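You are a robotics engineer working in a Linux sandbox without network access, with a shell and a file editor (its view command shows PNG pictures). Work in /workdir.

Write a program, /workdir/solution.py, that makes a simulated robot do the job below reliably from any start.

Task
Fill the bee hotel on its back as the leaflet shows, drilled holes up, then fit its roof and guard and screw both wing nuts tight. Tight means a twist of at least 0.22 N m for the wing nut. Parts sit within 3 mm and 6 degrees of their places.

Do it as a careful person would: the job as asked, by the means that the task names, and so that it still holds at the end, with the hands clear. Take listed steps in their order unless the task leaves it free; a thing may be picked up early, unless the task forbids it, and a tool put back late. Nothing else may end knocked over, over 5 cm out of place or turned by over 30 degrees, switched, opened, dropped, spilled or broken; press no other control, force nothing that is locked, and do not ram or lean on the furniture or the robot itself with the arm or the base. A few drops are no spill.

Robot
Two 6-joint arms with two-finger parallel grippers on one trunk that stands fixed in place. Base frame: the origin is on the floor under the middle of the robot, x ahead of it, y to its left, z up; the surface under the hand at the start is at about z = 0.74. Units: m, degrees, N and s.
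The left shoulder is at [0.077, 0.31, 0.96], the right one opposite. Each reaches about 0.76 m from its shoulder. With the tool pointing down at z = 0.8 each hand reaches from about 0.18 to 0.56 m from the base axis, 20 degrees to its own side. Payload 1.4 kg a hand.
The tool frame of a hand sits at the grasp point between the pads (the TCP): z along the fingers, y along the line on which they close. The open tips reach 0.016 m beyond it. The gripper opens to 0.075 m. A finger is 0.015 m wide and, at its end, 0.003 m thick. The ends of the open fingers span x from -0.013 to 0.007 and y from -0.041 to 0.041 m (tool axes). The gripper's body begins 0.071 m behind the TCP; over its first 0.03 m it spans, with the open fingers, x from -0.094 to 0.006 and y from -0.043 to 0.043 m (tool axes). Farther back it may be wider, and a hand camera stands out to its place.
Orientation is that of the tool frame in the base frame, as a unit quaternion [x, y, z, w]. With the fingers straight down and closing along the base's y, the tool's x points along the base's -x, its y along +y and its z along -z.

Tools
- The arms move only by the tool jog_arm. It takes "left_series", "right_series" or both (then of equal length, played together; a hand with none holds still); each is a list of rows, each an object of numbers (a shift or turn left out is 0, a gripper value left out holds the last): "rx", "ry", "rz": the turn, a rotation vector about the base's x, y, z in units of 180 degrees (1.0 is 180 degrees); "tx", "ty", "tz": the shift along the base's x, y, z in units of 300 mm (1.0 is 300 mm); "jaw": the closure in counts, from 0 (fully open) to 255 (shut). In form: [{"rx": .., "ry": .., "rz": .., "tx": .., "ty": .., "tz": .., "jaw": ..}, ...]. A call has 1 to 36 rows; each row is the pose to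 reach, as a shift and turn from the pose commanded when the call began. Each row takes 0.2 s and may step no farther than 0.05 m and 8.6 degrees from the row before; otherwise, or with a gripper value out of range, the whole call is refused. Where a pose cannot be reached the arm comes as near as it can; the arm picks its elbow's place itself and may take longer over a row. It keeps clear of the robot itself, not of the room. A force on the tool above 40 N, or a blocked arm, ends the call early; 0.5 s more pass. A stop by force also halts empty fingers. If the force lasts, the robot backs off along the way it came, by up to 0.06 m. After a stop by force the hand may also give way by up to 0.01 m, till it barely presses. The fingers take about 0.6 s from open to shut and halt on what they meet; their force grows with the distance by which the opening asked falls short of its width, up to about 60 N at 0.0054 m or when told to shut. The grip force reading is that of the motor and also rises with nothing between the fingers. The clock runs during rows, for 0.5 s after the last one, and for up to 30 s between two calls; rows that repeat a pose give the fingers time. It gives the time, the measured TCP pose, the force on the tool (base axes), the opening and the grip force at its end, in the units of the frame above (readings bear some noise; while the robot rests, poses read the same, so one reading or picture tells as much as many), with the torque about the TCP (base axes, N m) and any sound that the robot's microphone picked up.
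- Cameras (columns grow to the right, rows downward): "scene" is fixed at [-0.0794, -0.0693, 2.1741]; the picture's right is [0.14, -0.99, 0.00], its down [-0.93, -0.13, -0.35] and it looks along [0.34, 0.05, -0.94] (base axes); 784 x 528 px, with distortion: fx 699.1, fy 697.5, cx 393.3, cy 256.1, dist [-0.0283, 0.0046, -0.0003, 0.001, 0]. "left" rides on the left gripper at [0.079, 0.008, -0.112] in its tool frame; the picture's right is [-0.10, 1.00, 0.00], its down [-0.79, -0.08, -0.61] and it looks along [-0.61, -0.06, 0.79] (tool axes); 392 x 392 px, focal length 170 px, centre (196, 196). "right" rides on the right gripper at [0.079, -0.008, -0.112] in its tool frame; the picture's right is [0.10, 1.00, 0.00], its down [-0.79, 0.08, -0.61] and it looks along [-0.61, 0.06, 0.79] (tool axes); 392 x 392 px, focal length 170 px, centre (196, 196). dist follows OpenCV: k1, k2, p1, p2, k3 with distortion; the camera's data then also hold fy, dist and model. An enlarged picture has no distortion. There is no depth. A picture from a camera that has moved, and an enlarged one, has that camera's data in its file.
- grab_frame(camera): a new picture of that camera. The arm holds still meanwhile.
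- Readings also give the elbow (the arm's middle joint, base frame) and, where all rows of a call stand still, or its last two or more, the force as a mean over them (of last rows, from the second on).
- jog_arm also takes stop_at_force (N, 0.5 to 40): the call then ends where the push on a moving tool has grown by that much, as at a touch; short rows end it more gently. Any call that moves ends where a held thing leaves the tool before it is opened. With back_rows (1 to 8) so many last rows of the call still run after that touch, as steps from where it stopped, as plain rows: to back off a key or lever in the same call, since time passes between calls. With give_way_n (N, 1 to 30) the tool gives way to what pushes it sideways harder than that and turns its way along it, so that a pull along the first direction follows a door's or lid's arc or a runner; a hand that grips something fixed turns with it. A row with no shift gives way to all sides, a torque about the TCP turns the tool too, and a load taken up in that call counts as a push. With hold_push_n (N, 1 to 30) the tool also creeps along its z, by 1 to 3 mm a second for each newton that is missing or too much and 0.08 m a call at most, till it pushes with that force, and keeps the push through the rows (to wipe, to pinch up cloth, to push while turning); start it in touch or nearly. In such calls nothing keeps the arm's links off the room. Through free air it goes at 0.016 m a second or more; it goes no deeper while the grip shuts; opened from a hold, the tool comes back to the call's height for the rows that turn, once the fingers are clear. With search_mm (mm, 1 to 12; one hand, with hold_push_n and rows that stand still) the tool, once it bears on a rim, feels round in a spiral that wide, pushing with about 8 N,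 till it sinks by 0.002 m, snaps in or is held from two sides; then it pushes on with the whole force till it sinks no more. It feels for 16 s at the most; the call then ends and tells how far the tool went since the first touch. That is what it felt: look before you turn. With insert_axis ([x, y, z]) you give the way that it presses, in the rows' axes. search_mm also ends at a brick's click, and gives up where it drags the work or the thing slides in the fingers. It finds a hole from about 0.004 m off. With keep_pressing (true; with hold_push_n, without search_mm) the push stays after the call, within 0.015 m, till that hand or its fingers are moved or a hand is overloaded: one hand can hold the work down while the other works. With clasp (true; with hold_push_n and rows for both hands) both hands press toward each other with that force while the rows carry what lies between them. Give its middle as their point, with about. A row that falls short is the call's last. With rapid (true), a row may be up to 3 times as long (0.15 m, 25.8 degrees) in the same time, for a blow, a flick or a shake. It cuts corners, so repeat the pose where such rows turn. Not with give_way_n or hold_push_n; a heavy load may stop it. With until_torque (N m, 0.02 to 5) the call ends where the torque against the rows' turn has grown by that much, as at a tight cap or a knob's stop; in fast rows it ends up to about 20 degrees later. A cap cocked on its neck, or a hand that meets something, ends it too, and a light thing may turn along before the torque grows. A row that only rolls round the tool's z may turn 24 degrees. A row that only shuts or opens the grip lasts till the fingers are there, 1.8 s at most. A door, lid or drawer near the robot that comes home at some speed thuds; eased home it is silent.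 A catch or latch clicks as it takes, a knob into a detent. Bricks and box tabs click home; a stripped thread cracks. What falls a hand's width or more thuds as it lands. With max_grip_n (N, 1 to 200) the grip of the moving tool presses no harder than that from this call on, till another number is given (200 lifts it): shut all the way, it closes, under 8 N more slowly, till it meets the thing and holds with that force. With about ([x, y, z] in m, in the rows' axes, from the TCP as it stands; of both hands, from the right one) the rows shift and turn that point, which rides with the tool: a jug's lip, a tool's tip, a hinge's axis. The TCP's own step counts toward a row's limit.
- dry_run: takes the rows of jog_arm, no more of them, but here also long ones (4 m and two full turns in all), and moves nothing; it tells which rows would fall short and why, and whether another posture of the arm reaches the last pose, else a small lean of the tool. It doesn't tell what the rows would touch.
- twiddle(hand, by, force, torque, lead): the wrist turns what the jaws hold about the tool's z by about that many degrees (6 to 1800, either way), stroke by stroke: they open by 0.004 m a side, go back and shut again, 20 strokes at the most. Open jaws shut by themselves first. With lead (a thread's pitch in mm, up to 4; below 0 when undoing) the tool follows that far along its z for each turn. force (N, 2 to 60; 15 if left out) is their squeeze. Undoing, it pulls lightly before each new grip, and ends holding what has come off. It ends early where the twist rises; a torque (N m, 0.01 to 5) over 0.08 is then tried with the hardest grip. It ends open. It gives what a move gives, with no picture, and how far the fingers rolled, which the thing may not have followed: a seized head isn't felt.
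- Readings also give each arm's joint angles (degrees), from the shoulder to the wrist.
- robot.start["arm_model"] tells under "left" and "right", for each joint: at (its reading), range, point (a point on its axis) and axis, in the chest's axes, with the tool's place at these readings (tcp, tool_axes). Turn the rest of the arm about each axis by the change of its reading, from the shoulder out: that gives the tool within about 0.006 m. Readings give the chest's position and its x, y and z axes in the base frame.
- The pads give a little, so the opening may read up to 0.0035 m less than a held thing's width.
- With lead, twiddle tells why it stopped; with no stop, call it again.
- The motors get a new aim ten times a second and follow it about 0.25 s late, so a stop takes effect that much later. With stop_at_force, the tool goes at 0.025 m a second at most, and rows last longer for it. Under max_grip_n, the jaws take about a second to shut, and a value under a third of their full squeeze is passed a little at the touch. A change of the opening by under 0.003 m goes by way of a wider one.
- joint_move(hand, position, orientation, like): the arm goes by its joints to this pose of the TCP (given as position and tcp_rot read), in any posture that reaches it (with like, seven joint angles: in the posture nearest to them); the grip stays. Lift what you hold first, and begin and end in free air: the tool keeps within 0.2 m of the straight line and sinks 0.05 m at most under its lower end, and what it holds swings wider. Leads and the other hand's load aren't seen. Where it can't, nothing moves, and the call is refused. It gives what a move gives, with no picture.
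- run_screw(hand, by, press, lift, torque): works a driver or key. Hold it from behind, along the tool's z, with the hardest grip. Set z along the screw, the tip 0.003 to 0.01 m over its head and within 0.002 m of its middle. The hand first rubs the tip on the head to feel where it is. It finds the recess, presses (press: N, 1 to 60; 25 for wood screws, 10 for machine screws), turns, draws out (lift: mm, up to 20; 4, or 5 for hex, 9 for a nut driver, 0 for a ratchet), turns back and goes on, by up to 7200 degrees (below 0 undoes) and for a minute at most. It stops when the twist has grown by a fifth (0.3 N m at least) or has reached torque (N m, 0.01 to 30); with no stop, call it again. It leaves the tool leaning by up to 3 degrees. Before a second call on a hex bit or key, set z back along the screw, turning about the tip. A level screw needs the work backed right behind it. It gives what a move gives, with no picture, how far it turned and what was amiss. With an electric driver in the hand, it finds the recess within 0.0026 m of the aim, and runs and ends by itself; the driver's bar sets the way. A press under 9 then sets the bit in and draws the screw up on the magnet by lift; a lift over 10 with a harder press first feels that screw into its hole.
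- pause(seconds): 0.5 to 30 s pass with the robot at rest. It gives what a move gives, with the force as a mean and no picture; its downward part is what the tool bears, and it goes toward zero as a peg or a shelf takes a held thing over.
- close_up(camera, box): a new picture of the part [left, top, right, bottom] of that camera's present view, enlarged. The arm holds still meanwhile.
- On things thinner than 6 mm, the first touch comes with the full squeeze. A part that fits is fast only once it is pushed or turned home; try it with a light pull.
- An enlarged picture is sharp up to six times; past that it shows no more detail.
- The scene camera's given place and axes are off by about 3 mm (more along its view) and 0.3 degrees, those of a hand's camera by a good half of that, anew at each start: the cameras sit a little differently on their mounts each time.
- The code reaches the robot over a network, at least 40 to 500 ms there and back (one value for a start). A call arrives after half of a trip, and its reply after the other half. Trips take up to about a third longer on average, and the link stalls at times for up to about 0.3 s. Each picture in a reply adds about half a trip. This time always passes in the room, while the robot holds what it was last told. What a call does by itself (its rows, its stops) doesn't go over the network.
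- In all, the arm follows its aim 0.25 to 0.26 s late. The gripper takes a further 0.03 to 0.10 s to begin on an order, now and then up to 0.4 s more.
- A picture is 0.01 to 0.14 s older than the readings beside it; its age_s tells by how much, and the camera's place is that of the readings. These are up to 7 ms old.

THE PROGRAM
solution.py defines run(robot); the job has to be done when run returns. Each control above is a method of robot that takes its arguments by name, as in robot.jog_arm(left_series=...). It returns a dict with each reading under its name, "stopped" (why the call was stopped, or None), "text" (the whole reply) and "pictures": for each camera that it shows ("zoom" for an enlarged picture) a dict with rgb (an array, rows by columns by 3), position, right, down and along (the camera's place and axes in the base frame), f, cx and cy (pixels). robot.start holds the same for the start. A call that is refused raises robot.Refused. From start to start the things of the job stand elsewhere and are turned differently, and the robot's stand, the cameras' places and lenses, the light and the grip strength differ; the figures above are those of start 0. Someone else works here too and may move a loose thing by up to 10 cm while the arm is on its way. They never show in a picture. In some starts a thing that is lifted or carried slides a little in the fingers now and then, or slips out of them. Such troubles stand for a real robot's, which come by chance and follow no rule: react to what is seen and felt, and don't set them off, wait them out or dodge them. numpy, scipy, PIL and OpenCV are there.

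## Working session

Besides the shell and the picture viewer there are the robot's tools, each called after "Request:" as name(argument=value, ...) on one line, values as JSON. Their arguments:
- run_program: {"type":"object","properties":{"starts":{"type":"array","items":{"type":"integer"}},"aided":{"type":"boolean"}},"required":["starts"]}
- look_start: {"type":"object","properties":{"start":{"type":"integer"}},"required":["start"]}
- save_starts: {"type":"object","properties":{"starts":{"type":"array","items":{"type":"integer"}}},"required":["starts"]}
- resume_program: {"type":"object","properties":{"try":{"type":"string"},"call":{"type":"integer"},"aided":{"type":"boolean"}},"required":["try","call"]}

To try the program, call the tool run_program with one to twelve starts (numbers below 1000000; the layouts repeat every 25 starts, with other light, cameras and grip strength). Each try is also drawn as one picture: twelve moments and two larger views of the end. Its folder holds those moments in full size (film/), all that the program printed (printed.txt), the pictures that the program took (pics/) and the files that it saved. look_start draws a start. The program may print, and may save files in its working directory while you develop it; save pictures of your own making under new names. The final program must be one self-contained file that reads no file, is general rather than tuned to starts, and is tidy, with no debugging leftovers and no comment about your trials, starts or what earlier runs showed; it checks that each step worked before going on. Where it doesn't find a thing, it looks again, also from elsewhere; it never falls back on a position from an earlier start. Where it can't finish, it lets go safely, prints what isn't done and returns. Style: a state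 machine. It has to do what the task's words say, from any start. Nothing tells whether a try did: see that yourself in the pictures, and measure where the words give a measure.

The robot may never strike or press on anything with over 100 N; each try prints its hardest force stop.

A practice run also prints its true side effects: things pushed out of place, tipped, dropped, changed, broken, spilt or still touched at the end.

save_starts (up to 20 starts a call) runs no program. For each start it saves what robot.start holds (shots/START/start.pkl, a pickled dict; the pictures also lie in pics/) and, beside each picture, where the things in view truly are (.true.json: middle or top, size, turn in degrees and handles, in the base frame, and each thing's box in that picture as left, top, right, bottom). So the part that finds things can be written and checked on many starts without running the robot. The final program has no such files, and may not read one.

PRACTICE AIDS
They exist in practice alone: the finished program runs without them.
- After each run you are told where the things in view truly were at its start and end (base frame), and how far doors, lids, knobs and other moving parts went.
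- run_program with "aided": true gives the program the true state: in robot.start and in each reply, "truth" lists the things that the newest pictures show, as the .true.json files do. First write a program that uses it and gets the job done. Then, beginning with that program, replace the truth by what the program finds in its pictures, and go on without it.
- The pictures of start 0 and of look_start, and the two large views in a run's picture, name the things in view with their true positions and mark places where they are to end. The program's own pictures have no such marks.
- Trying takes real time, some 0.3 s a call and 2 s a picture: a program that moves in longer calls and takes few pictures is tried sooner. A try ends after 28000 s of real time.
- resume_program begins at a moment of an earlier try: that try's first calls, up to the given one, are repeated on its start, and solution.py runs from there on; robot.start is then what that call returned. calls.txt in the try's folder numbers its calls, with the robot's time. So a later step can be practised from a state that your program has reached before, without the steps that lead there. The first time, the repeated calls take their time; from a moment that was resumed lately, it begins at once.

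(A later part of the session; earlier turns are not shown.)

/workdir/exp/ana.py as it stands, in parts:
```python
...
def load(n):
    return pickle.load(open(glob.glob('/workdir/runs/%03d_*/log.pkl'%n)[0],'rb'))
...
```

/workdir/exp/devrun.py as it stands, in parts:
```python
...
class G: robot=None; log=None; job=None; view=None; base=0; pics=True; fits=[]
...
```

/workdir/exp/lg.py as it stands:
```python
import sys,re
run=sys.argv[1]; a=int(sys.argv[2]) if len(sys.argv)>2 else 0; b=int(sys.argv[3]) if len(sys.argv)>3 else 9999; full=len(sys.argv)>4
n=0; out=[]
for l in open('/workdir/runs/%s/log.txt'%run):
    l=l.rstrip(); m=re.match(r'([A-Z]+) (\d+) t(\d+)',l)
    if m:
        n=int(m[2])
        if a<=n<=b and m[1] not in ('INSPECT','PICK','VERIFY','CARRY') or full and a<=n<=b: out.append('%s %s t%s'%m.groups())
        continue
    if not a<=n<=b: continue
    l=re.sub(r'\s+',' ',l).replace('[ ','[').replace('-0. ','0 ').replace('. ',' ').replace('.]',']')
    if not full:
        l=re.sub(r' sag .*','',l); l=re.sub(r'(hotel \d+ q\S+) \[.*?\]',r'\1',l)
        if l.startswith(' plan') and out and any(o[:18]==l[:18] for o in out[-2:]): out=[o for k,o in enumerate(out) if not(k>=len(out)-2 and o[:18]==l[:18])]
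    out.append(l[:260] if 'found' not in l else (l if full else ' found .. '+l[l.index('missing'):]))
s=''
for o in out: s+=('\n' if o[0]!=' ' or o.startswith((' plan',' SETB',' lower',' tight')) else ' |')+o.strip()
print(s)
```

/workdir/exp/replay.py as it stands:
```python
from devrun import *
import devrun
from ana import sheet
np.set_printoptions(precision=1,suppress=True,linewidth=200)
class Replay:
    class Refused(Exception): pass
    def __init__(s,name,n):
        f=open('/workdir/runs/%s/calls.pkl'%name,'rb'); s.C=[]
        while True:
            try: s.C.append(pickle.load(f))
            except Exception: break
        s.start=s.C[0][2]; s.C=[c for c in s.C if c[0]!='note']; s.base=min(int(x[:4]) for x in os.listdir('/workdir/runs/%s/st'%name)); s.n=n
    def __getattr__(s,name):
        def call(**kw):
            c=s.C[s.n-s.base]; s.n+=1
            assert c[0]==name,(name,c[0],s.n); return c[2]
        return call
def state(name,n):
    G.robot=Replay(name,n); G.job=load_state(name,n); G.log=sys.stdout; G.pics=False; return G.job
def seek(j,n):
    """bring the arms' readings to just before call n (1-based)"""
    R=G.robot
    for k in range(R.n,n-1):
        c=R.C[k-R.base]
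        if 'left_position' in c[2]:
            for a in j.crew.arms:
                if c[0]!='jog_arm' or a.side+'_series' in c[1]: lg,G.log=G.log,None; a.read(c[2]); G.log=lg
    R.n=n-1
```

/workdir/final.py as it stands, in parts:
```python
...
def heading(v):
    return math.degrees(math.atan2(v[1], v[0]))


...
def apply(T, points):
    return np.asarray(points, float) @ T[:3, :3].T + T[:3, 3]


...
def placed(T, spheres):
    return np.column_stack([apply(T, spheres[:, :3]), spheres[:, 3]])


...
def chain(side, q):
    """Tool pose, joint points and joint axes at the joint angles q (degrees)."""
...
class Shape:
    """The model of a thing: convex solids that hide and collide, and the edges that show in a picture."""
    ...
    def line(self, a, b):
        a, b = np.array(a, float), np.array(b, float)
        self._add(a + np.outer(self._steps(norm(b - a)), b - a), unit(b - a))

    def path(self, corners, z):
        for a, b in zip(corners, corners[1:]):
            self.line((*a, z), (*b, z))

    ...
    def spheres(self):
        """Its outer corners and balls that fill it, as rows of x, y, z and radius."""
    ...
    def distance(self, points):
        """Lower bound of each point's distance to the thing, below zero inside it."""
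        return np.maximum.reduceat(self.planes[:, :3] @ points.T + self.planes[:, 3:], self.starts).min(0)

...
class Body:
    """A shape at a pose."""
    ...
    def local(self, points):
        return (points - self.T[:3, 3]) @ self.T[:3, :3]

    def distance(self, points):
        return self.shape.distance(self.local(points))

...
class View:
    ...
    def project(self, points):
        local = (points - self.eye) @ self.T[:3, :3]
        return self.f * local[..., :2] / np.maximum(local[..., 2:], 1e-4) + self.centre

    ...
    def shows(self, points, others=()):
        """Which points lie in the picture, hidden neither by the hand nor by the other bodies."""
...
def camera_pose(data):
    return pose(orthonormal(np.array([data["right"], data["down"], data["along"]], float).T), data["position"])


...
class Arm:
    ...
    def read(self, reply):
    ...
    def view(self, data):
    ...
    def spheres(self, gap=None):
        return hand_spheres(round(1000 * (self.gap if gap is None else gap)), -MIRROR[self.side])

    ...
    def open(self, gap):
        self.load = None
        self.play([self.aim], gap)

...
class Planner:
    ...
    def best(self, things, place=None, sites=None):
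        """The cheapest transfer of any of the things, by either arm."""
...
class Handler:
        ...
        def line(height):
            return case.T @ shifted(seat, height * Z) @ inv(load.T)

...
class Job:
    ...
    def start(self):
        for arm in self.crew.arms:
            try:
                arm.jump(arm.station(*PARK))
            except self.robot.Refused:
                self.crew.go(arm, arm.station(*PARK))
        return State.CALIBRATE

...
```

```bash
cd /workdir; for s in 30 26; do echo "=== $s"; grep -n "SETBACK" runs/028_start$s/log.txt | cut -c1-200 | head -20; done; cat src/find.py
```

```text
=== 30
136:  SETBACK 357 Setback stopped in row 35 (left hand): the arm was blocked (forearm on something outside); the commanded pose is now the measured one
140:  SETBACK 360 Setback stopped in row 7 (left hand): the arm was blocked (forearm on something outside); the commanded pose is now the measured one
144:  SETBACK 363 Setback stopped in row 5 (left hand): the arm was blocked; the commanded pose is now the measured one
148:  SETBACK 366 Setback stopped in row 6 (left hand): the arm was blocked; the commanded pose is now the measured one
152:  SETBACK 369 Setback stopped in row 5 (left hand): the arm was blocked; the commanded pose is now the measured one
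156:  SETBACK 372 Setback stopped in row 5 (left hand): the arm was blocked (forearm on something outside); the commanded pose is now the measured one
160:  SETBACK 375 Setback stopped in row 4 (left hand): the arm was blocked; the commanded pose is now the measured one
164:  SETBACK 378 Setback stopped in row 3 (left hand): the arm was blocked; the commanded pose is now the measured one
168:  SETBACK 381 Setback stopped in row 6 (left hand): the arm was blocked; the commanded pose is now the measured one
172:  SETBACK 384 Setback stopped in row 6 (left hand): the arm was blocked (forearm on something outside); the commanded pose is now the measured one
176:  SETBACK 387 Setback stopped in row 4 (left hand): the arm was blocked; the commanded pose is now the measured one
180:  SETBACK 391 Setback stopped in row 4 (left hand): the arm was blocked (forearm on something outside); the commanded pose is now the measured one
187:  SETBACK 403 Setback stopped in row 6 (left hand): the force on the tool passed its limit at 40 N (the readings are from after the stop); the commanded pose is now the measured one
=== 26
113:  SETBACK 308 Setback left hand out of reach, approached as far as the arm can
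230:  SETBACK 720 Setback stopped in row 16 (left hand): the force on the tool passed its limit at 40 N (the readings are from after the stop); the commanded pose is now the measured one
from plan import *

FIELD = (vec(0.17, -0.74), vec(0.87, 0.74))
LEVEL_STEP = TRAY - TABLE
VIEW_SLACK = 0.0015


class Thing(Body):
    """One of the things on the table, where it was last seen. A fitted part has its seat in the case's frame."""

    def __init__(self, kind, T, quality=1.0):
        super().__init__(kind.shape, T)
        self.kind, self.quality, self.seat = kind, quality, None

    @property
    def support(self):
        """The height at which a piece of the hotel rests."""
        return TABLE if self.seat is None else TABLE + self.seat[2, 3]


@functools.lru_cache(None)
def outline(kind, posture):
    """What shows from above at a posture's level, from the middle: its sides (points and directions) and its faces."""
    R, _, level = kind.postures[posture]
    T = kind.resting(R, 0, 0, 0)
    eye = apply(inv(T), 50 * Z)
    points, tangents = kind.shape.edges(eye)
    keep = (kind.shape.entry(eye, points, -0.0003) >= 1) & (np.abs(tangents @ R[2]) < 0.5)
    points, tangents = apply(T, points[keep]), tangents[keep] @ R.T
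    keep = np.abs(points[:, 2] - level) < 0.0095
    points, angles = points[keep], np.degrees(np.arctan2(tangents[keep, 1], tangents[keep, 0]))
    lengthwise = np.abs(wrap(angles, 180)) < 45
    sides = [lengthwise, ~lengthwise]
    if kind.shape.radius < 0.05:
        sides = [side & (way * points[:, 1 - k] > 0) for k, side in enumerate(sides) for way in (-1, 1)]
    steps = np.linspace(-kind.shape.radius, kind.shape.radius, 45)
    grid = np.stack([*(a.ravel() for a in np.meshgrid(steps, steps)), np.full(len(steps) ** 2, max(level - 0.004, 0.001))], 1)
    grid = grid[(Body(kind.shape, T).distance(grid) < 0) & (np.linalg.norm(grid[:, None] - points, axis=2).min(1) < 0.02)]
    return [(some(points[side], 80), some(angles[side], 80)) for side in sides if side.any()], some(grid, 40)


def best_views(views, body, others, count):
    """The sharpest pictures of a body, each from a place of its own."""
    probes = apply(body.T, some(body.shape.points, 20))
    ranked = []
    for view in views:
        sight = body.middle - view.eye
        uv = view.project(probes)
        inside = ((uv > 0) & (uv < view.size)).all(1).mean()
        if inside > 0.2:
            ranked.append((inside ** 3 * math.sqrt(view.f) * -sight[2] / norm(sight) ** 3, view))
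    ranked = sorted(ranked, key=lambda entry: -entry[0])[:4 * count]
    ranked = sorted(((worth * view.shows(probes, others).mean() ** 2, view) for worth, view in ranked), key=lambda entry: -entry[0])
    chosen = []
    for worth, view in ranked:
        if worth > 0.2 / count * ranked[0][0] and all(norm(view.eye - other.eye) > 0.02 for other in chosen):
            chosen.append(view)
    return chosen[:count]


def overlap(a, b, depth=0.003):
    """Whether two bodies take the same room."""
    if norm(a.middle - b.middle) > a.shape.radius + b.shape.radius:
        return False
    return any(other.distance(np.vstack([apply(one.T, one.shape.points), one.middle])).min() < -depth
               for one, other in ((a, b), (b, a)))


def has_room(thing, others):
    return not any(overlap(thing, other) for other in others if other.kind not in GROUND)


def tint_seen(views, thing, others):
    """How far the thing's surface shows the tint of its kind; glints count little."""
    shares = []
    for view in views:
        points = apply(thing.T, visible_edges(view, thing, others)[0])
        if len(points) > 4:
            u, v = np.clip(view.project(thing.middle + 0.75 * (points - thing.middle)), 0, view.size - 1).astype(int).T
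            weights = np.where(view.tone[v, u].min(1) > 0.76, 0.3, 1.0)
            shares.append(np.average(tint_share(view.tone[v, u], thing.kind.tint), weights=weights))
    return (np.mean(shares) + max(shares)) / 2 if shares else 0.0


class Finder:
    """Finds things in a set of pictures: outlines laid on plans suggest places, edge fits confirm them."""

    def __init__(self, views, low=FIELD[0], high=FIELD[1], cell=0.0015):
        self.views, self.low, self.high, self.cell, self.plans = views, low, high, cell, {}

    def plan(self, z):
        step = round((z - TABLE - 0.002) / LEVEL_STEP)
        if step not in self.plans:
            self.plans[step] = Plan(self.views, TABLE + 0.002 + step * LEVEL_STEP, self.low, self.high, self.cell)
        return self.plans[step]

    def open_ground(self, plan, kind, support, known):
        """1 where the thing's middle may be when it rests at this height, else 0."""
        ground = np.ones(plan.x.shape, np.float32)
        inside = -ground
        for thing in known:
            if thing.kind not in (BENCH, BOARD):
                plan.blank(ground, thing)
                continue
            x, y = (np.float32(a * plan.x[:, :1] + c) + np.float32(b * plan.y[:1]) for a, b, _, c in inv(thing.T)[:2])
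            inside = np.maximum(inside, np.minimum(TRAY_HALF[0] - np.abs(x), TRAY_HALF[1] - np.abs(y)))
            if thing.kind is BENCH:
                front, left = {LEAFLET: (0.2, 0.1), BOARD: (TABLE_FRONT + 0.17, -0.45)}.get(kind, (TABLE_FRONT, TABLE_LEFT))
                ground[(x < front - 0.005) | (y > left - 0.02) | (y < TABLE_RIGHT + 0.02)] = 0
        return ground * (inside > -0.6 * kind.shape.radius if support == TRAY else inside < 0.3 * kind.shape.radius)

    def suggestions(self, kind, known, count, supports=(TABLE, TRAY)):
        """For each posture the poses at which the outline is met best, on all its sides."""
        found = []
        for posture, (R, yaws, level) in enumerate(kind.postures):
            sides, faces = outline(kind, posture)
            here = []
            for support in supports if kind.shape.radius < 0.15 else (TABLE,):
                plan = self.plan(support + level)
                along = functools.lru_cache(None)(plan.along)
                tint = None if kind.tint is None else plan.tinted(kind.tint)
                best, which = np.full(plan.x.shape, -1, np.float32), np.zeros(plan.x.shape, np.float32)
                for yaw in yaws:
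                    spin = turn(Z, yaw).T
                    scores = [plan.mean_over([along(round((a + yaw) / 12) * 12 % 180) for a in angles], points @ spin)
                              for points, angles in sides]
                    score = (sum(scores) / len(scores) + functools.reduce(np.minimum, scores)) / 2
                    if tint is not None:
                        score += 0.5 * plan.mean_over([tint] * len(faces), faces @ spin)
                    which[score > best] = yaw
                    best = np.maximum(best, score)
                best *= self.open_ground(plan, kind, support, known)
                here += [(score, kind.resting(turn(Z, which[at]) @ R, *plan.place(at)[:2], support))
                         for score, at in peaks(best, max(0.008, 0.07 * kind.shape.radius) / self.cell, count) if score > 0]
            found += sorted(here, key=lambda entry: -entry[0])[:count]
        return found

    def confirm(self, kind, T, known, thorough=False):
        """The thing as the sharpest pictures show it near this pose: flat on what is under it, or else tilted.

        Being thorough means trying a nut at every turn, and a block or log leaning every way."""
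        guess = Body(kind.shape, T)
        solid = [thing for thing in known if thing.kind not in (BENCH, BOARD)]
        fixed = kind in (BENCH, BOARD, LEAFLET)
        views = best_views(self.views, guess, solid, 8 if fixed else 4)
        if not views:
            return Thing(kind, T, 0.0)
        reach = min(0.008, 0.2 * kind.shape.radius)
        top = vec(*guess.middle[:2], guess.corners[:, 2].max())

        def fitted(start, up, tilt):
            prior = spread(0.008, up, tilt, 8, pivot=top - T[:3, 3])
            fit = fit_edges(views, kind.shape, start, prior, reach, solid, slack=VIEW_SLACK)
            return fit_edges(views, kind.shape, start, prior, reach, solid, fit.T, VIEW_SLACK) if fit.quality > 0.4 else fit

        spins = range(0, 180 if T[2, 2] > 0.9 else 360, 20) if thorough and kind is NUT else [0]
        best = max((fitted(turned(T, turn(Z, spin), top), 0.0007, 0.3) for spin in spins), key=lambda fit: fit.quality)
        if not fixed and best.quality > 0.3 and len(views) > 1:
            tilts = [turn(turn(Z, way) @ X, 13) for way in range(0, 360, 60) if thorough and kind in DRILLED]
            tilted = max((fitted(turned(best.T, R, top), 0.004, 6) for R in [np.eye(3)] + tilts), key=lambda fit: fit.quality)
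            if tilted.quality > best.quality + 0.06:
                best = tilted
        thing = Thing(kind, best.T, best.quality * min(1.0, best.seen / 0.5) - 0.12 * (len(views) == 1))
        if kind.tint is not None and kind.shape.radius < 0.05:
            thing.quality += 0.6 * (min(tint_seen(views, thing, solid), 0.8) - 0.7)
        return thing

    def sole(self, kind, known, count=5):
        """The best match for a large thing of which there is just one."""
        found = [(score, self.confirm(kind, T, known)) for score, T in self.suggestions(kind, known, count)]
        return max(found, key=lambda entry: entry[0] + entry[1].quality, default=(0, None))[1]

    def again(self, thing, known, hotel=()):
        """The best match for a thing that was seen near here before. A piece of the hotel takes the others along."""
        def confirmed(T, thorough):
            riders = [Thing(part.kind, T @ inv(thing.T) @ part.T) for part in hotel if part is not thing]
            return self.confirm(thing.kind, T, known + riders, thorough)

        found = [confirmed(thing.T, False)]
        if found[0].quality < 0.72:
            for _, T in self.suggestions(thing.kind, known, 3, (thing.support,) if hotel else (TABLE, TRAY)):
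                reversed_ = hotel and T[:3, 0] @ thing.T[:3, 0] < 0
                found.append(confirmed(T @ pose(turn(Z, 180)) if reversed_ else T, True))
        return max(found, key=lambda match: match.quality)

    def small(self, wanted, known):
        """Up to the wanted number of each kind. Clear matches come first and then hide the doubtful ones."""
        found = []
        for least, more in ((0.74, 3), (0.64, 6), (0.54, 10)):
            candidates = []
            for kind, count in wanted.items():
                missing = count - sum(thing.kind is kind for thing in found)
                tried = []
                suggested = self.suggestions(kind, known + found, 2 * missing + more) if missing else ()
                for _, T in sorted(suggested, key=lambda entry: -entry[0]):
                    guess = Body(kind.shape, T)
                    if not any(norm((guess.middle - other.middle)[:2]) < 0.005 and T[2, 2] == other.T[2, 2] for other in tried):
                        tried.append(guess)
                        candidates.append(self.confirm(kind, T, known + found, more > 3 and len(tried) <= missing + 3))
            for thing in sorted(candidates, key=lambda thing: -thing.quality):
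                if (thing.quality > least and sum(other.kind is thing.kind for other in found) < wanted[thing.kind]
                        and has_room(thing, known + found)):
                    found.append(thing)
        return found

    def specks(self, known):
        """Places on the table where something shows besides the known things, the plainest first."""
        plan = Plan(self.views, TRAY + 0.002, self.low, self.high, self.cell, [thing for thing in known if thing.kind not in GROUND])
        ground = np.maximum(*(self.open_ground(plan, NUT, support, known) for support in (TABLE, TRAY)))
        return [plan.place(at) + 0.007 * Z for score, at in peaks(plan.detail() * ground, 0.04 / self.cell, 40) if score > 0.35]
```

```bash
cd /workdir; python exp/lg.py 028_start30 335 410 full | cut -c1-330 | head -40; echo; ls runs/028_start30 runs/028_start30/film | head -40; sed -n 350,360p runs/028_start30/calls.txt | cut -c1-200
```

```text
VERIFY 339 t683 |hotel 341 q0.91 [0.4 -0.2 0.2 0 -0.1 -0.1] |part 342 q0.88 [0.7 0.2 -0.9 0.2 0 0 ]
CHOOSE 342 t684
plan l bamboo cane (0.540 0.478 0.746) yaw 92 tilt 88 r0.51 lean 28 skew 14 gap 40 -> spot (0.32 0.53) yaw 135 tilt 0 lean 60 cost 23.6 2.9s
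INSPECT 342 t684 |again 347 q0.92 2 [-0.1 -0.4 0.3 0 0 -0.4]
plan l bamboo cane (0.540 0.478 0.746) yaw 92 tilt 88 r0.51 lean 28 skew 14 gap 40 -> spot (0.32 0.53) yaw 135 tilt 0 lean 60 cost 23.6 2.9s
PICK 347 t701 |glance 351 q0.88 [1.4 0.9 0.1 -1 0 0 ] |grasp 355 [0.9 -2.2 2.4 0.1 0.1 -0.2] gap 16.0 of 18.0 sag [0 1.3 -2.5 1.6 0 -0.1]
CARRY 355 t725 |! 356 stopped in row 35 (left hand): the arm was blocked (forearm on something outside); the commanded pose is now the measured one
SETBACK 357 Setback stopped in row 35 (left hand): the arm was blocked (forearm on something outside); the commanded pose is now the measured one
RECOVER 357 t736
CARRY 358 t737 |! 359 stopped in row 7 (left hand): the arm was blocked (forearm on something outside); the commanded pose is now the measured one
SETBACK 360 Setback stopped in row 7 (left hand): the arm was blocked (forearm on something outside); the commanded pose is now the measured one
RECOVER 360 t741
CARRY 361 t743 |! 362 stopped in row 5 (left hand): the arm was blocked; the commanded pose is now the measured one
SETBACK 363 Setback stopped in row 5 (left hand): the arm was blocked; the commanded pose is now the measured one
RECOVER 363 t747
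CARRY 364 t748 |! 365 stopped in row 6 (left hand): the arm was blocked; the commanded pose is now the measured one
SETBACK 366 Setback stopped in row 6 (left hand): the arm was blocked; the commanded pose is now the measured one
RECOVER 366 t752
CARRY 367 t754 |! 368 stopped in row 5 (left hand): the arm was blocked; the commanded pose is now the measured one
SETBACK 369 Setback stopped in row 5 (left hand): the arm was blocked; the commanded pose is now the measured one
RECOVER 369 t758
CARRY 370 t759 |! 371 stopped in row 5 (left hand): the arm was blocked (forearm on something outside); the commanded pose is now the measured one
SETBACK 372 Setback stopped in row 5 (left hand): the arm was blocked (forearm on something outside); the commanded pose is now the measured one
RECOVER 372 t763
CARRY 373 t764 |! 374 stopped in row 4 (left hand): the arm was blocked; the commanded pose is now the measured one
SETBACK 375 Setback stopped in row 4 (left hand): the arm was blocked; the commanded pose is now the measured one
RECOVER 375 t768
CARRY 376 t770 |! 377 stopped in row 3 (left hand): the arm was blocked; the commanded pose is now the measured one
SETBACK 378 Setback stopped in row 3 (left hand): the arm was blocked; the commanded pose is now the measured one
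RECOVER 378 t773
CARRY 379 t774 |! 380 stopped in row 6 (left hand): the arm was blocked; the commanded pose is now the measured one
SETBACK 381 Setback stopped in row 6 (left hand): the arm was blocked; the commanded pose is now the measured one
RECOVER 381 t779
CARRY 382 t780 |! 383 stopped in row 6 (left hand): the arm was blocked (forearm on something outside); the commanded pose is now the measured one
SETBACK 384 Setback stopped in row 6 (left hand): the arm was blocked (forearm on something outside); the commanded pose is now the measured one
RECOVER 384 t784
CARRY 385 t786 |! 386 stopped in row 4 (left hand): the arm was blocked; the commanded pose is now the measured one
SETBACK 387 Setback stopped in row 4 (left hand): the arm was blocked; the commanded pose is now the measured one
RECOVER 387 t790

runs/028_start30:
calls.pkl
calls.txt
film
film.png
log.txt
ov
pics
printed.txt
solution.py
st

runs/028_start30/film:
00_0s.png
01_26s.png
02_60s.png
03_88s.png
04_131s.png
05_169s.png
06_273s.png
07_346s.png
08_477s.png
09_591s.png
10_774s.png
11_829s.png
350 716.3 s jog_arm
351 716.6 s close_up
352 719.0 s jog_arm
353 721.9 s jog_arm
354 724.2 s jog_arm
355 725.2 s jog_arm
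356 733.1 s jog_arm
357 735.5 s pause
358 736.8 s jog_arm
359 739.0 s jog_arm
360 741.4 s pause
```

View /workdir/runs/028_start30/film/10_774s.png

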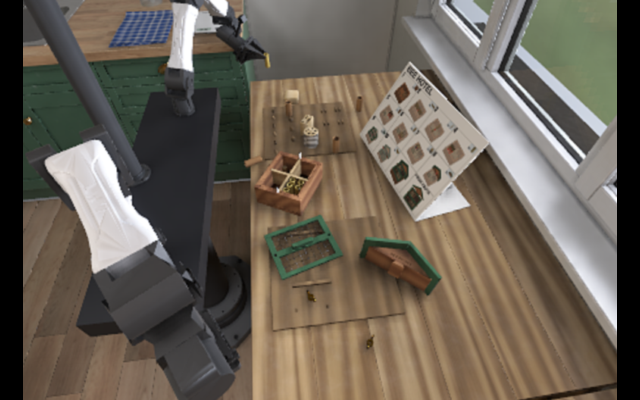

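```bash
cd /workdir; cat > exp/t40.py <<'E'
import sys; sys.path[:0]=['/workdir/exp']
from replay import *
for run in ('028_start30','028_start4','028_start10','028_start26'):
    R=Replay(run,0); print(run)
    for k,c in enumerate(R.C):
        r=c[2]
        if isinstance(r,dict) and r.get('stopped') and ('blocked' in r['stopped'] or 'force' in r['stopped']):
            side='left' if 'left hand' in r['stopped'] else 'right'
            q=np.array(r[side+'_joint angles'])[[0,1,3,4,5,6]]; T,P,_=chain(side,q)
            print(k+1,side,'q',q,'tcp',np.round(T[:3,3]*1000),'elb',np.round(P[2]*1000),'j4',np.round(P[3]*1000),'j5',np.round(P[4]*1000),'F',r[side+'_ft_force'],r['stopped'][30:80])
E
python exp/t40.py
```

```text
028_start30
356 left q [-64.6  44.8  87.1  69.9  40.3  46.6] tcp [340. 546. 894.] elb [ 148.  486. 1147.] j4 [ 244.  687. 1028.] j5 [232. 662. 960.] F [-0.7, -3.3, 0.5]  the arm was blocked (forearm on something outside
359 left q [-65.8  43.2  90.2  60.1  36.4  57.9] tcp [351. 568. 894.] elb [ 142.  483. 1152.] j4 [ 232.  683. 1028.] j5 [225. 667. 956.] F [1.0, -0.7, 0.0] the arm was blocked (forearm on something outside)
362 left q [-64.   45.7  86.   68.9  40.9  47.5] tcp [345. 549. 888.] elb [ 152.  488. 1144.] j4 [ 249.  688. 1026.] j5 [238. 665. 957.] F [0.3, -0.7, -0.2] the arm was blocked; the commanded pose is now the
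365 left q [-66.3  48.4  80.4  67.9  35.9  60.3] tcp [358. 589. 900.] elb [ 147.  499. 1135.] j4 [ 239.  708. 1029.] j5 [231. 689. 958.] F [0.3, -0.4, 0.3] the arm was blocked; the commanded pose is now the
368 left q [-70.   34.8 106.2  39.3  33.3  77.4] tcp [336. 584. 895.] elb [ 118.  460. 1177.] j4 [ 187.  649. 1024.] j5 [187. 649. 950.] F [0.2, 0.5, -0.9] the arm was blocked; the commanded pose is now the
371 left q [-68.9  29.6 116.8  32.7  32.6  76. ] tcp [330. 547. 891.] elb [ 114.  440. 1190.] j4 [ 181.  613. 1019.] j5 [181. 615. 945.] F [-0.2, 1.1, -1.0] the arm was blocked (forearm on something outside)
374 left q [-69.   34.  106.1  47.   35.   67.4] tcp [330. 558. 896.] elb [ 120.  456. 1179.] j4 [ 193.  646. 1029.] j5 [190. 638. 956.] F [0.4, 0.0, 0.6] the arm was blocked; the commanded pose is now the
377 left q [-69.8  36.  102.3  50.6  35.3  66.2] tcp [328. 568. 898.] elb [ 120.  464. 1174.] j4 [ 192.  659. 1031.] j5 [188. 649. 957.] F [0.7, 0.2, 0.1] the arm was blocked; the commanded pose is now the
380 left q [-67.6  42.5  86.8  73.5  42.3  44.2] tcp [320. 554. 908.] elb [ 136.  483. 1155.] j4 [ 222.  694. 1046.] j5 [211. 667. 978.] F [0.1, 1.6, -0.3] the arm was blocked; the commanded pose is now the
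383 left q [-68.4  46.   80.8  73.9  33.8  59. ] tcp [345. 588. 926.] elb [ 137.  495. 1143.] j4 [ 223.  711. 1045.] j5 [213. 687. 975.] F [-0.4, 1.3, 0.6] the arm was blocked (forearm on something outside)
386 left q [-70.4  36.6 101.   47.2  32.8  73. ] tcp [335. 588. 904.] elb [ 120.  467. 1172.] j4 [ 190.  664. 1031.] j5 [188. 659. 958.] F [-0.1, 1.0, 0.1] the arm was blocked; the commanded pose is now the
390 left q [-68.9  29.8 120.6  21.   32.6  74.9] tcp [332. 551. 878.] elb [ 114.  441. 1189.] j4 [ 177.  603. 1006.] j5 [181. 613. 933.] F [-0.6, -1.3, 2.0] the arm was blocked (forearm on something outside)
403 left q [-62.4  16.3 128.3  -4.8  75.6  55. ] tcp [318. 629. 859.] elb [ 104.  383. 1213.] j4 [ 192.  553. 1048.] j5 [214. 595. 992.] F [0.3, 0.7, -0.1] the force on the tool passed its limit at 40 N (th
028_start4
408 left q [-64.3  42.3  88.6  68.3  50.2  63.7] tcp [333. 552. 880.] elb [ 146.  478. 1155.] j4 [ 243.  680. 1040.] j5 [233. 658. 970.] F [1.3, 1.0, 0.4]  the arm was blocked (forearm on something outside
411 left q [-66.   46.   81.3  74.2  50.2  62.8] tcp [330. 571. 886.] elb [ 145.  492. 1143.] j4 [ 239.  703. 1043.] j5 [228. 678. 974.] F [-0.7, -2.0, -0.6] the arm was blocked; the commanded pose is now the
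028_start10
455 left q [-65.7  49.8  78.3  76.2  54.7  43.8] tcp [312. 563. 864.] elb [ 151.  502. 1130.] j4 [ 246.  711. 1026.] j5 [233. 684. 959.] F [-0.3, -2.5, 0.5]  the arm was blocked; the commanded pose is now th
028_start26
720 left q [-74.3  53.   49.8  89.6  59.3 -42.5] tcp [226. 670. 903.] elb [ 122.  522. 1119.] j4 [ 191.  765. 1123.] j5 [ 186.  750. 1051.] F [1.1, -0.8, 0.4]  the force on the tool passed its limit at 40 N (t
```

```bash
cd /workdir; ls shots/ | head -30; ls shots/5 shots/5/pics; python - <<'E'
import cv2,numpy as np
ims=[cv2.resize(cv2.imread('/workdir/shots/%d/pics/000_scene.png'%s),None,fx=.62,fy=.62,interpolation=cv2.INTER_AREA) for s in (1,4,5,10)]
h=max(i.shape[0] for i in ims);w=max(i.shape[1] for i in ims)
W=np.zeros((2*h,2*w,3),np.uint8)
for k,i in enumerate(ims): W[k//2*h:k//2*h+i.shape[0],k%2*w:k%2*w+i.shape[1]]=i
cv2.imwrite('v/a.png',W)
E
```

```text
0
1
10
11
2
3
4
5
6
7
8
9
shots/5:
pics
start.pkl

shots/5/pics:
000_left.json
000_left.png
000_left.true.json
000_right.json
000_right.png
000_right.true.json
000_scene.json
000_scene.png
000_scene.true.json
```

View /workdir/v/a.png

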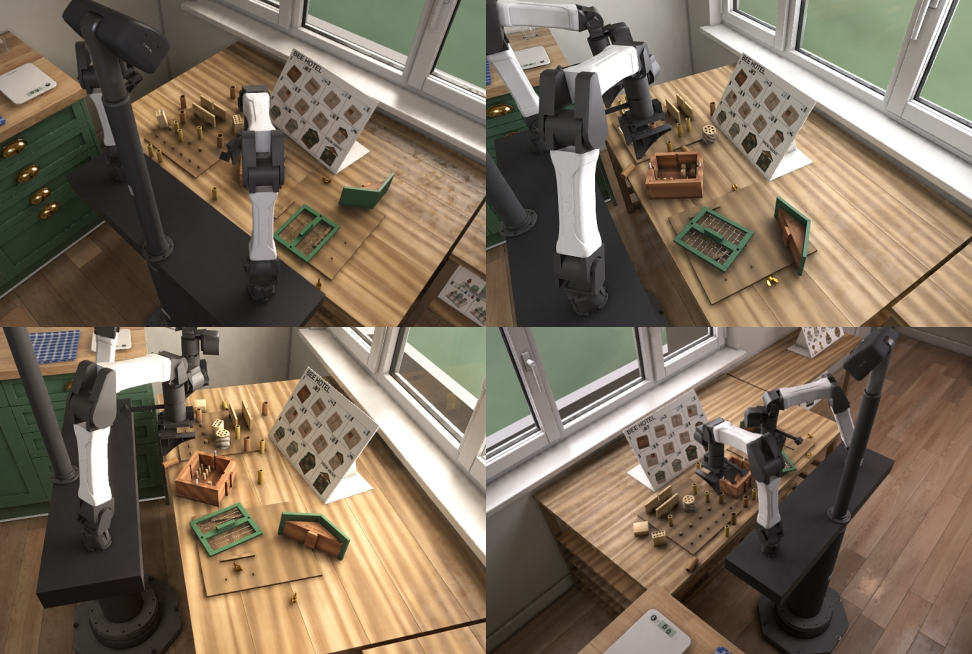

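```bash
cd /workdir; cat > exp/t41.py <<'E'
import sys; sys.path[:0]=['/workdir/exp']
from replay import *
import json
ims=[]
for s in (26,4,30,10,52,7):
    run='028_start%d'%s; ns=sorted(int(x[:4]) for x in os.listdir('runs/%s/st'%run)); j=state(run,[n for n in ns if n>110][0]); B=j.world.one(BENCH).T
    d=G.robot.start['pictures']['scene']; T=camera_pose(d)
    x,y=np.meshgrid(np.arange(-.5,.1,.002),np.arange(.1,.7,.002),indexing='ij')
    Pt=apply(B,np.stack([x,y,0*x+float(sys.argv[1])-TABLE],-1).reshape(-1,3)); loc=apply(inv(T),Pt)
    uv=cv2.projectPoints(loc,np.zeros(3),np.zeros(3),np.array([[d['f'],0,d['cx']],[0,d.get('fy',d['f']),d['cy']],[0,0,1.]]),np.array(d.get('dist',[0]*5),float))[0].reshape(*x.shape,2).astype(np.float32)
    im=cv2.remap(np.ascontiguousarray(d['rgb']),uv,None,cv2.INTER_LINEAR)[::-1,::-1].copy()
    for k in range(0,300,50): cv2.line(im,(k,0),(k,300),(255,255,0),1); cv2.line(im,(0,k),(300,k),(255,255,0),1)
    cv2.putText(im,str(s),(3,14),0,.5,(255,0,0),1); ims.append(im[:300,:300]); print(s,np.round(B[:2,3]*1000),'yaw %.1f'%heading(B[:,0]))
cv2.imwrite('v/a.png',np.vstack([np.hstack(ims[:3]),np.hstack(ims[3:])])[...,::-1])
E
python exp/t41.py 0.90; cat shots/1/pics/000_scene.true.json | python -c "
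import json,sys
d=json.load(sys.stdin)
for t in (d if isinstance(d,list) else d.get('things',d)): print(str(t)[:200])" | grep -v -i "cane\|tube\|block\|divider\|log" | head
```

```text
26 [422. 342.] yaw 0.2
4 [472. 342.] yaw -0.4
30 [472. 291.] yaw 0.3
10 [472. 290.] yaw 0.2
52 [472. 342.] yaw 0.3
7 [421. 241.] yaw 0.1
{'name': 'hotel case', 'centre': [0.461, 0.04, 0.787], 'size': [0.17, 0.157, 0.094], 'yaw': -141.0, 'tilt': 0, 'foot_top_z': [0.74, 0.834], 'box': [387, 245, 460, 305]}
```

View /workdir/v/a.png

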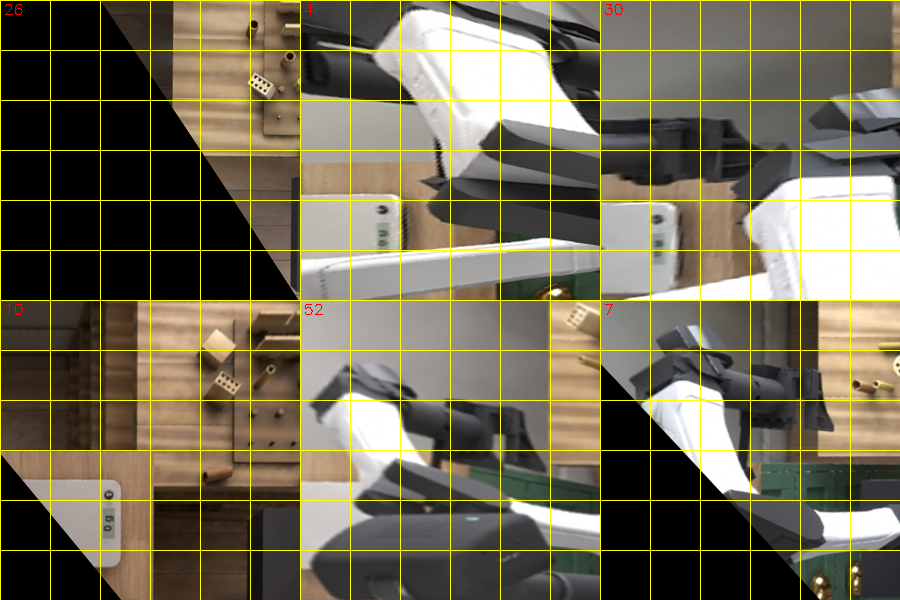

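```bash
cd /workdir; python - <<'E'
import json,glob
for s in range(12):
    out=[]
    seen={}
    for f in glob.glob('/workdir/shots/%d/pics/*.true.json'%s):
        d=json.load(open(f)); d=d if isinstance(d,list) else d.get('things',d)
        for t in d:
            if not any(w in t['name'] for w in ('cane','tube','block','log','case','nut','roof','guard','short')): seen[t['name']]=(t.get('centre') or t.get('top'),t.get('size'),t.get('foot_top_z'))
    print(s,seen)
E
grep -rh "scale" runs/028_start*/printed.txt | head -3; for z in 0.92; do python exp/t41.py $z >/dev/null; done
```

```text
0 {'long divider': ([0.603, 0.289, 0.777], [0.147, 0.008, 0.058], [0.748, 0.806])}
1 {'long divider': ([0.555, 0.39, 0.777], [0.147, 0.008, 0.058], [0.748, 0.806])}
2 {'long divider': ([0.605, 0.39, 0.777], [0.147, 0.008, 0.058], [0.748, 0.806])}
3 {'long divider': ([0.605, 0.34, 0.777], [0.147, 0.008, 0.058], [0.748, 0.806])}
4 {'long divider': ([0.605, 0.39, 0.777], [0.147, 0.008, 0.058], [0.748, 0.806])}
5 {'long divider': ([0.605, 0.34, 0.777], [0.147, 0.008, 0.058], [0.748, 0.806])}
6 {'long divider': ([0.605, 0.29, 0.777], [0.147, 0.008, 0.058], [0.748, 0.806])}
7 {'long divider': ([0.555, 0.29, 0.777], [0.147, 0.008, 0.058], [0.748, 0.806])}
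8 {'long divider': ([0.655, 0.39, 0.777], [0.147, 0.008, 0.058], [0.748, 0.806])}
9 {'long divider': ([0.605, 0.29, 0.777], [0.147, 0.008, 0.058], [0.748, 0.806])}
10 {'long divider': ([0.605, 0.34, 0.777], [0.147, 0.008, 0.058], [0.748, 0.806])}
11 {'long divider': ([0.605, 0.29, 0.777], [0.147, 0.008, 0.058], [0.748, 0.806])}
```

```bash
cd /workdir; cat exp/sv.py | head -40; cat > exp/t42.py <<'E'
import sys; sys.path[:0]=['/workdir/exp']
from replay import *
ims=[]
for s in (26,4,30,10,52,7):
    run='028_start%d'%s; ns=sorted(int(x[:4]) for x in os.listdir('runs/%s/st'%run)); j=state(run,[n for n in ns if n>110][0]); B=j.world.one(BENCH).T
    arm=j.crew.arms[0]; best=[]
    for c in G.robot.C:
        if c[0] in('close_up','grab_frame') and c[1]['camera']=='left':
            d=list(c[2]['pictures'].values())[0]; G.log=None; v=arm.view(d)
            p=apply(B,[[-.21,.38,.16]])
            if v.shows(p)[0] and (np.abs(v.project(p)-196)<170).all(): best.append(v)
    print(s,len(best))
    row=[]
    for v in best[:3]:
        x,y=np.meshgrid(np.arange(-.36,-.06,.002),np.arange(.24,.54,.002),indexing='ij')
        Pt=apply(B,np.stack([x,y,0*x+float(sys.argv[1])-TABLE],-1))
        im=cv2.remap(v.rgb,v.project(Pt).astype(np.float32),None,cv2.INTER_LINEAR)[::-1,::-1].copy()[:150,:150]
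        for k in range(20,150,50): cv2.line(im,(k,0),(k,300),(255,255,0),1); cv2.line(im,(0,k),(300,k),(255,255,0),1)
        row.append(im)
    row+=[np.zeros((150,150,3),np.uint8)]*(3-len(row)); ims.append(np.vstack(row))
cv2.imwrite('v/a.png',np.hstack(ims)[...,::-1])
E
python exp/t42.py 0.90
```

```text
from replay import *
import copy
def dataset(name):
    """(job, views) of the first survey of a recorded run"""
    f='/workdir/v/sv_%s.pkl'%name
    if not os.path.exists(f):
        n=min(int(l.split()[1]) for l in open('/workdir/runs/%s/log.txt'%name) if l.startswith('SURVEY'))
        j=state(name,n); views=[]; R=G.robot; G.log=None
        for c in R.C[n:]:
            if c[0]=='close_up':
                a=next(a for a in j.crew.arms if a.side==c[1]['camera']); views.append(a.view(c[2]['pictures']['zoom']))
                if len(views)==60: break
            elif 'left_position' in c[2]:
                for a in j.crew.arms:
                    if a.side+'_series' in c[1]: a.read(c[2])
        for a in j.crew.arms: a.lens=dict(a.lens)
        Pk(open(f,'wb')).dump((j,views))
    G.robot=G.robot or type('R',(),{'n':0})(); G.log=sys.stdout; G.pics=False
    G.job,views=Up(open(f,'rb')).load(); return G.job,views
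def detect(j,views):
    world=j.world; finder=Finder(views); j.scout.find_hotel(finder)
    for kind in (BENCH,LEAFLET,BOARD): world.things.append(finder.sole(kind,world.known()))
    j.scout.add(finder,j.wanted()); return finder
if __name__=='__main__':
    for s in sys.argv[1:]:
        j,v=dataset(s); print(s,len(v))
def crops(views,body,size=0.07,count=4,bodies=(),px=240):
    out=[]
    for v in best_views(views,body,[],count):
        u=v.project(body.middle); h=v.f*size/2/v.depth(body.middle); k=px/(2*h)
        M=np.array([[k,0,px/2-k*u[0]],[0,k,px/2-k*u[1]]]); im=cv2.warpAffine(v.rgb,M,(px,px),flags=cv2.INTER_CUBIC)
        for b in bodies:
            for p in v.project(apply(b.T,visible_edges(v,b,[])[0])): cv2.circle(im,(int((k*p[0]+M[0,2])*16),int((k*p[1]+M[1,2])*16)),14,(255,0,0),-1,cv2.LINE_AA,4)
        out.append(im[...,::-1])
    while len(out)<count: out.append(np.zeros((px,px,3),np.uint8))
    return np.hstack(out)
26 0
4 2
30 0
10 2
52 0
7 5
```

View /workdir/v/a.png

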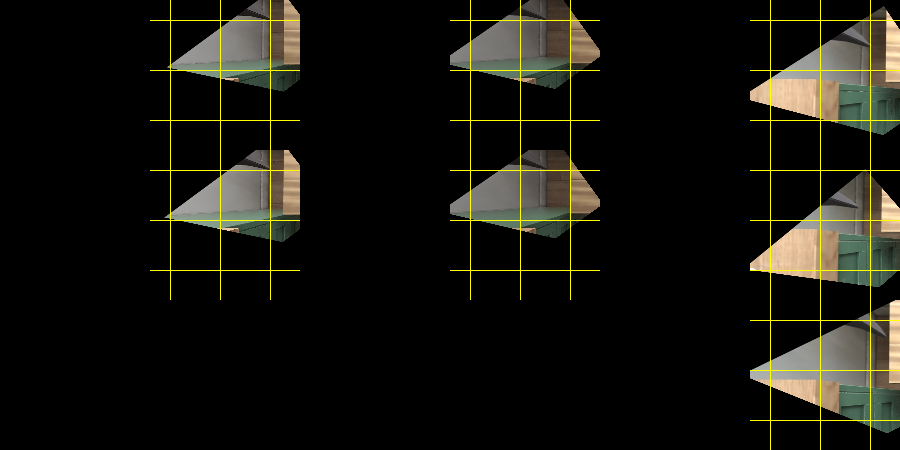

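```bash
cd /workdir; cat > exp/t40.py <<'E'
import sys; sys.path[:0]=['/workdir/exp']
from replay import *
sh=Shape(); sh.box(-.9,-.215,.365,1.,0,.16)
for run in ('028_start30','028_start4','028_start10','028_start26'):
    ns=sorted(int(x[:4]) for x in os.listdir('runs/%s/st'%run)); j=state(run,[n for n in ns if n>110][0]); B=Body(sh,j.world.one(BENCH).T); arm=j.crew.arms[0]; G.log=None
    R=G.robot; print(run)
    for k,c in enumerate(R.C):
        r=c[2]
        if isinstance(r,dict) and r.get('stopped') and ('blocked' in r['stopped'] or 'force' in r['stopped']):
            arm.read(r); S_=placed(arm.T,arm.spheres()); d=B.distance(S_[:,:3])-S_[:,3]; i=np.argmin(d)
            P=chain('left',arm.q)[1]
            print(k+1,'hand %.0f'%(d[i]*1000),arm.spheres()[i]*1000,'at',B.local(S_[i,:3])*1000,'joints',B.distance(P[2:])*1000,'rows',len(c[1].get('left_series',[])))
E
python exp/t40.py
```

```text
028_start30
356 hand -16 [ -44.    0. -110.   40.] at [-201.   342.2  184.3] joints [245.4 126.8  58.   37. ] rows 35
359 hand -18 [ -44.    0. -110.   40.] at [-203.3  352.6  181.6] joints [250.7 126.6  54.6  34.4] rows 7
362 hand -19 [ -44.    0. -110.   40.] at [-197.   346.   181.2] joints [242.7 125.1  55.8  34.3] rows 6
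365 hand -16 [ -44.    0. -110.   40.] at [-197.6  372.5  184.1] joints [233.4 127.   56.1  36.4] rows 7
368 hand -18 [ -44.    0. -110.   40.] at [-235.   342.6  176.7] joints [274.9 122.8  48.8  29.6] rows 7
371 hand 3 [ -44.    0. -170.   40.] at [-289.2  327.5  202.6] joints [287.6 117.2  43.2  49.9] rows 6
374 hand -11 [-80. -32. -76.  20.] at [-206.6  356.4  138.7] joints [276.8 127.7  54.2  34.3] rows 6
377 hand -13 [ -44.    0. -110.   40.] at [-236.3  338.5  183.4] joints [271.7 129.2  56.1  36.1] rows 5
380 hand -9 [ -80.    0. -103.   18.] at [-227.9  365.7  169.3] joints [252.9 144.7  76.4  54.6] rows 7
383 hand -12 [-80.  11. -76.  20.] at [-208.8  356.8  156. ] joints [241.5 143.2  73.9  55.7] rows 7
386 hand -16 [-80. -11. -76.  20.] at [-217.2  360.7  138.5] joints [270.  130.   56.3  37.4] rows 6
390 hand -1 [-80. -32. -76.  20.] at [-210.4  346.   123.7] joints [287.2 104.3  40.9  49.1] rows 13
403 hand -17 [-80.  32. -76.  20.] at [-246.7  366.8  162.6] joints [311.3 146.8  90.4  64.4] rows 15
028_start4
408 hand 14 [ -44.    0. -140.   40.] at [-248.6  311.1  212.3] joints [256.8 139.6  70.   66.4] rows 23
411 hand 1 [-80. -32. -76.  20.] at [-215.9  343.6  145.6] joints [244.7 141.5  72.9  47.8] rows 5
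028_start10
455 hand -25 [ -44.    0. -110.   40.] at [-209.   357.1  175.5] joints [229.9 125.7  58.3  32.1] rows 26
028_start26
720 hand -4 [ -5.4  41.9 -20.    4.4] at [-217.9  364.4  159.3] joints [219.  223.1 150.9 121.2] rows 21
```

```bash
cd /workdir; python exp/lg.py 028_start26 500 800 | cut -c1-420 | head -40
```

```text
SURVEY 517 t888 |again 606 q0.91 66 [0.2 -0.1 -0.6 0 0.1 -0.2] |found .. missing {'nesting tube': 1} 27s |found .. missing {'nesting tube': 1} 1s |found .. missing {'nesting tube': 1} 1s |found .. missing {'nesting tube': 1} 1s
CHOOSE 625 t1043
plan NONE
SURVEY 625 t1043 |again 714 q0.88 66 [-0.3 0.7 -0.6 0.2 0.1 0.1] |found .. missing {'nesting tube': 1} 25s |! 720 stopped in row 16 (left hand): the force on the tool passed its limit at 40 N (the readings are from after the stop); the commanded pose is now the measured one
SETBACK 720 Setback stopped in row 16 (left hand): the force on the tool passed its limit at 40 N (the readings are from after the stop); the commanded pose is now the measured one
RECOVER 720 t1170
SURVEY 722 t1172 |again 811 q0.87 66 [-0.6 -0.8 -0.5 -0.1 0 0 ] |found .. missing {'nesting tube': 1} 25s |found .. missing {'nesting tube': 1} 1s |found .. missing {'nesting tube': 1} 1s |found .. missing {'nesting tube': 1} 1s
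```

```bash
cd /workdir; grep -n SETBACK runs/028_start26/log.txt | head -1; python exp/lg.py 028_start26 296 312 | cut -c1-420;  echo; grep SETBACK runs/028_start4/log.txt | cut -c1-120; echo; grep SETBACK runs/028_start7/log.txt | cut -c1-120; tail -3 runs/028_start7/printed.txt
```

```text
113:  SETBACK 308 Setback left hand out of reach, approached as far as the arm can
 |hotel 304 q0.91 |part 305 q0.93 [0.8 0.2 -1.1 0.1 -0.2 0 ]
CHOOSE 305 t512
plan l bamboo cane (0.234 0.352 0.769) yaw -0 tilt 0 r0.18 lean 0 skew 0 gap 40 -> place lean 0 cost 1.4 1.0s |! 308 left hand out of reach, approached as far as the arm can: row 5 (row 5: the arm would meet the robot's body; short by 0.004 m and 2.0 degrees)
SETBACK 308 Setback left hand out of reach, approached as far as the arm can
RECOVER 308 t518
CHOOSE 310 t520 |again 314 q1.00 2 [-0.2 -0.9 -0.2 0 0 0 ]
plan l bamboo cane (0.233 0.351 0.769) yaw -0 tilt 0 r0.18 lean 0 skew 0 gap 40 -> place lean 0 cost 1.4 0.4s

  SETBACK 183 Setback the short divider can't be approached
  SETBACK 227 Slip the bamboo cane left the fingers
  SETBACK 409 Setback stopped in row 23 (left hand): the arm was blocked (forearm on something outside); the commanded p
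  SETBACK 412 Setback stopped in row 3 (left hand): the arm was blocked; the commanded pose is now the measured one
  SETBACK 726 Setback the goal is out of reach
  SETBACK 938 Setback the goal is out of reach

  SETBACK 372 Setback right hand out of reach, approached as far as the arm can
  SETBACK 445 Setback stopped in row 3 (left hand): the held thing left the tool; the commanded pose is now the measured
pick: right hand out of reach, approached as far as the arm can
pick: stopped in row 3 (left hand): the held thing left the tool; the commanded pose is now the measured one
Not done: 1 x wing nut.
```

```bash
cd /workdir; python exp/lg.py 028_start26 60 150 full | grep found | cut -c1-1200 | head -5; python exp/lg.py 028_start26 400 520 | cut -c1-330 | head -30; python - <<'E'
import json,glob
seen={}
for f in glob.glob('/workdir/shots/1/pics/*.true.json'):
    d=json.load(open(f)); d=d if isinstance(d,list) else d.get('things',d)
    for t in d:
        if 'tube' in t['name']: seen[t['name']]=(t.get('centre'),t.get('tilt'))
print(seen)
E
```

```text
 |hotel 406 q0.88 load q0.84 [0 -0.1 0.2 -1.5 0 0.1] foot [3.3 4.3 92.8] |hotel 409 q0.89 load q0.77 [0.1 -0.1 0 -1.5 0 0.1] foot [-0.7 0.5 70.9]
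lower 414 goal 16 ok (-0.5 -0.8 51) (-0.3 0.2 31) (-0.2 0.8 19) (-0.2 1.0 12) |hotel 419 q0.88 |part 420 q0.86 [1.6 -0.6 -0.7 -0.2 -0.2 0 ]
CHOOSE 420 t694 |again 424 q1.00 2 [0 0.3 0 0 -0.1 0 ]
plan l nesting tube (0.504 0.524 0.769) yaw 0 tilt 0 r0.50 lean 5 skew 0 gap 46 -> place lean 5 cost 1.9 0.4s |glance 428 q0.78 [0 0.8 -0.3 0.1 -0.2 0 ] |grasp 431 [-0.1 -0.3 1.8 0 0 0 ] gap 21.8 of 24.0 |hotel 433 q0.92 load q0.81 [-1.4 -2.4 -0.3 1 0.2 -0.1] foot [-1.1 1.2 87.7] |hotel 436 q0.90 load q0.88 [-1.4 -2.4 -0.3 1 0.2
lower 444 goal 16 ok (-0.0 0.6 53) (-0.1 0.2 31) (-0.1 0.1 19) (-0.1 0.3 13) |hotel 449 q0.90 |part 450 q0.79 [0 0.4 -1.4 0.2 -0.2 0 ]
CHOOSE 450 t747 |again 454 q1.02 2 [0.5 0.1 0.1 0.2 0 -0.2]
plan l nesting tube (0.693 0.413 0.769) yaw -0 tilt 0 r0.64 lean 24 skew 14 gap 46 -> place lean 20 cost 11.0 0.2s |glance 457 q0.82 [-2.3 1 -0.3 -0.2 -0.1 0 ] |grasp 461 [-0.4 -1.8 -2.7 0 0.2 -0.1] gap 21.5 of 24.0 |hotel 463 q0.91 load q0.66 [-7.7 -1.8 -1.2 0.1 -8.4 0 ] SLID foot [-7.8 4.3 90.3] |hotel 466 q0.93 load q0.68 [-0
lower 477 goal 16 ok (-0.6 0.8 53) (1.5 2.6 35) (0.6 2.5 23) (0.9 3.1 22) w(-0.5 2.8 23) (-0.2 2.6 22) (1.8 2.9 22) |hotel 482 q0.91 |part 483 q0.33 [0.2 0.1 -0.6 -0.1 -0.1 0 ] |hotel 485 q0.91 |part 486 q0.32 [-0.1 0 0.5 -0.1 -0.1 0 ] |hotel 488 q0.87 |part 489 q0.14 [0.2 0.3 14.9 -0.4 0.2 0 ]
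SEARCH 489 t824 |found .. missing {'nesting tube': 1} 1s |found .. missing {'nesting tube': 1} 1s |found .. missing {'nesting tube': 1} 1s |found .. missing {'nesting tube': 1} 1s
SURVEY 517 t888 |again 606 q0.91 66 [0.2 -0.1 -0.6 0 0.1 -0.2] |found .. missing {'nesting tube': 1} 27s |found .. missing {'nesting tube': 1} 1s |found .. missing {'nesting tube': 1} 1s |found .. missing {'nesting tube': 1} 1s
{'nesting tube': ([0.69, 0.41, 0.769], 0)}
```

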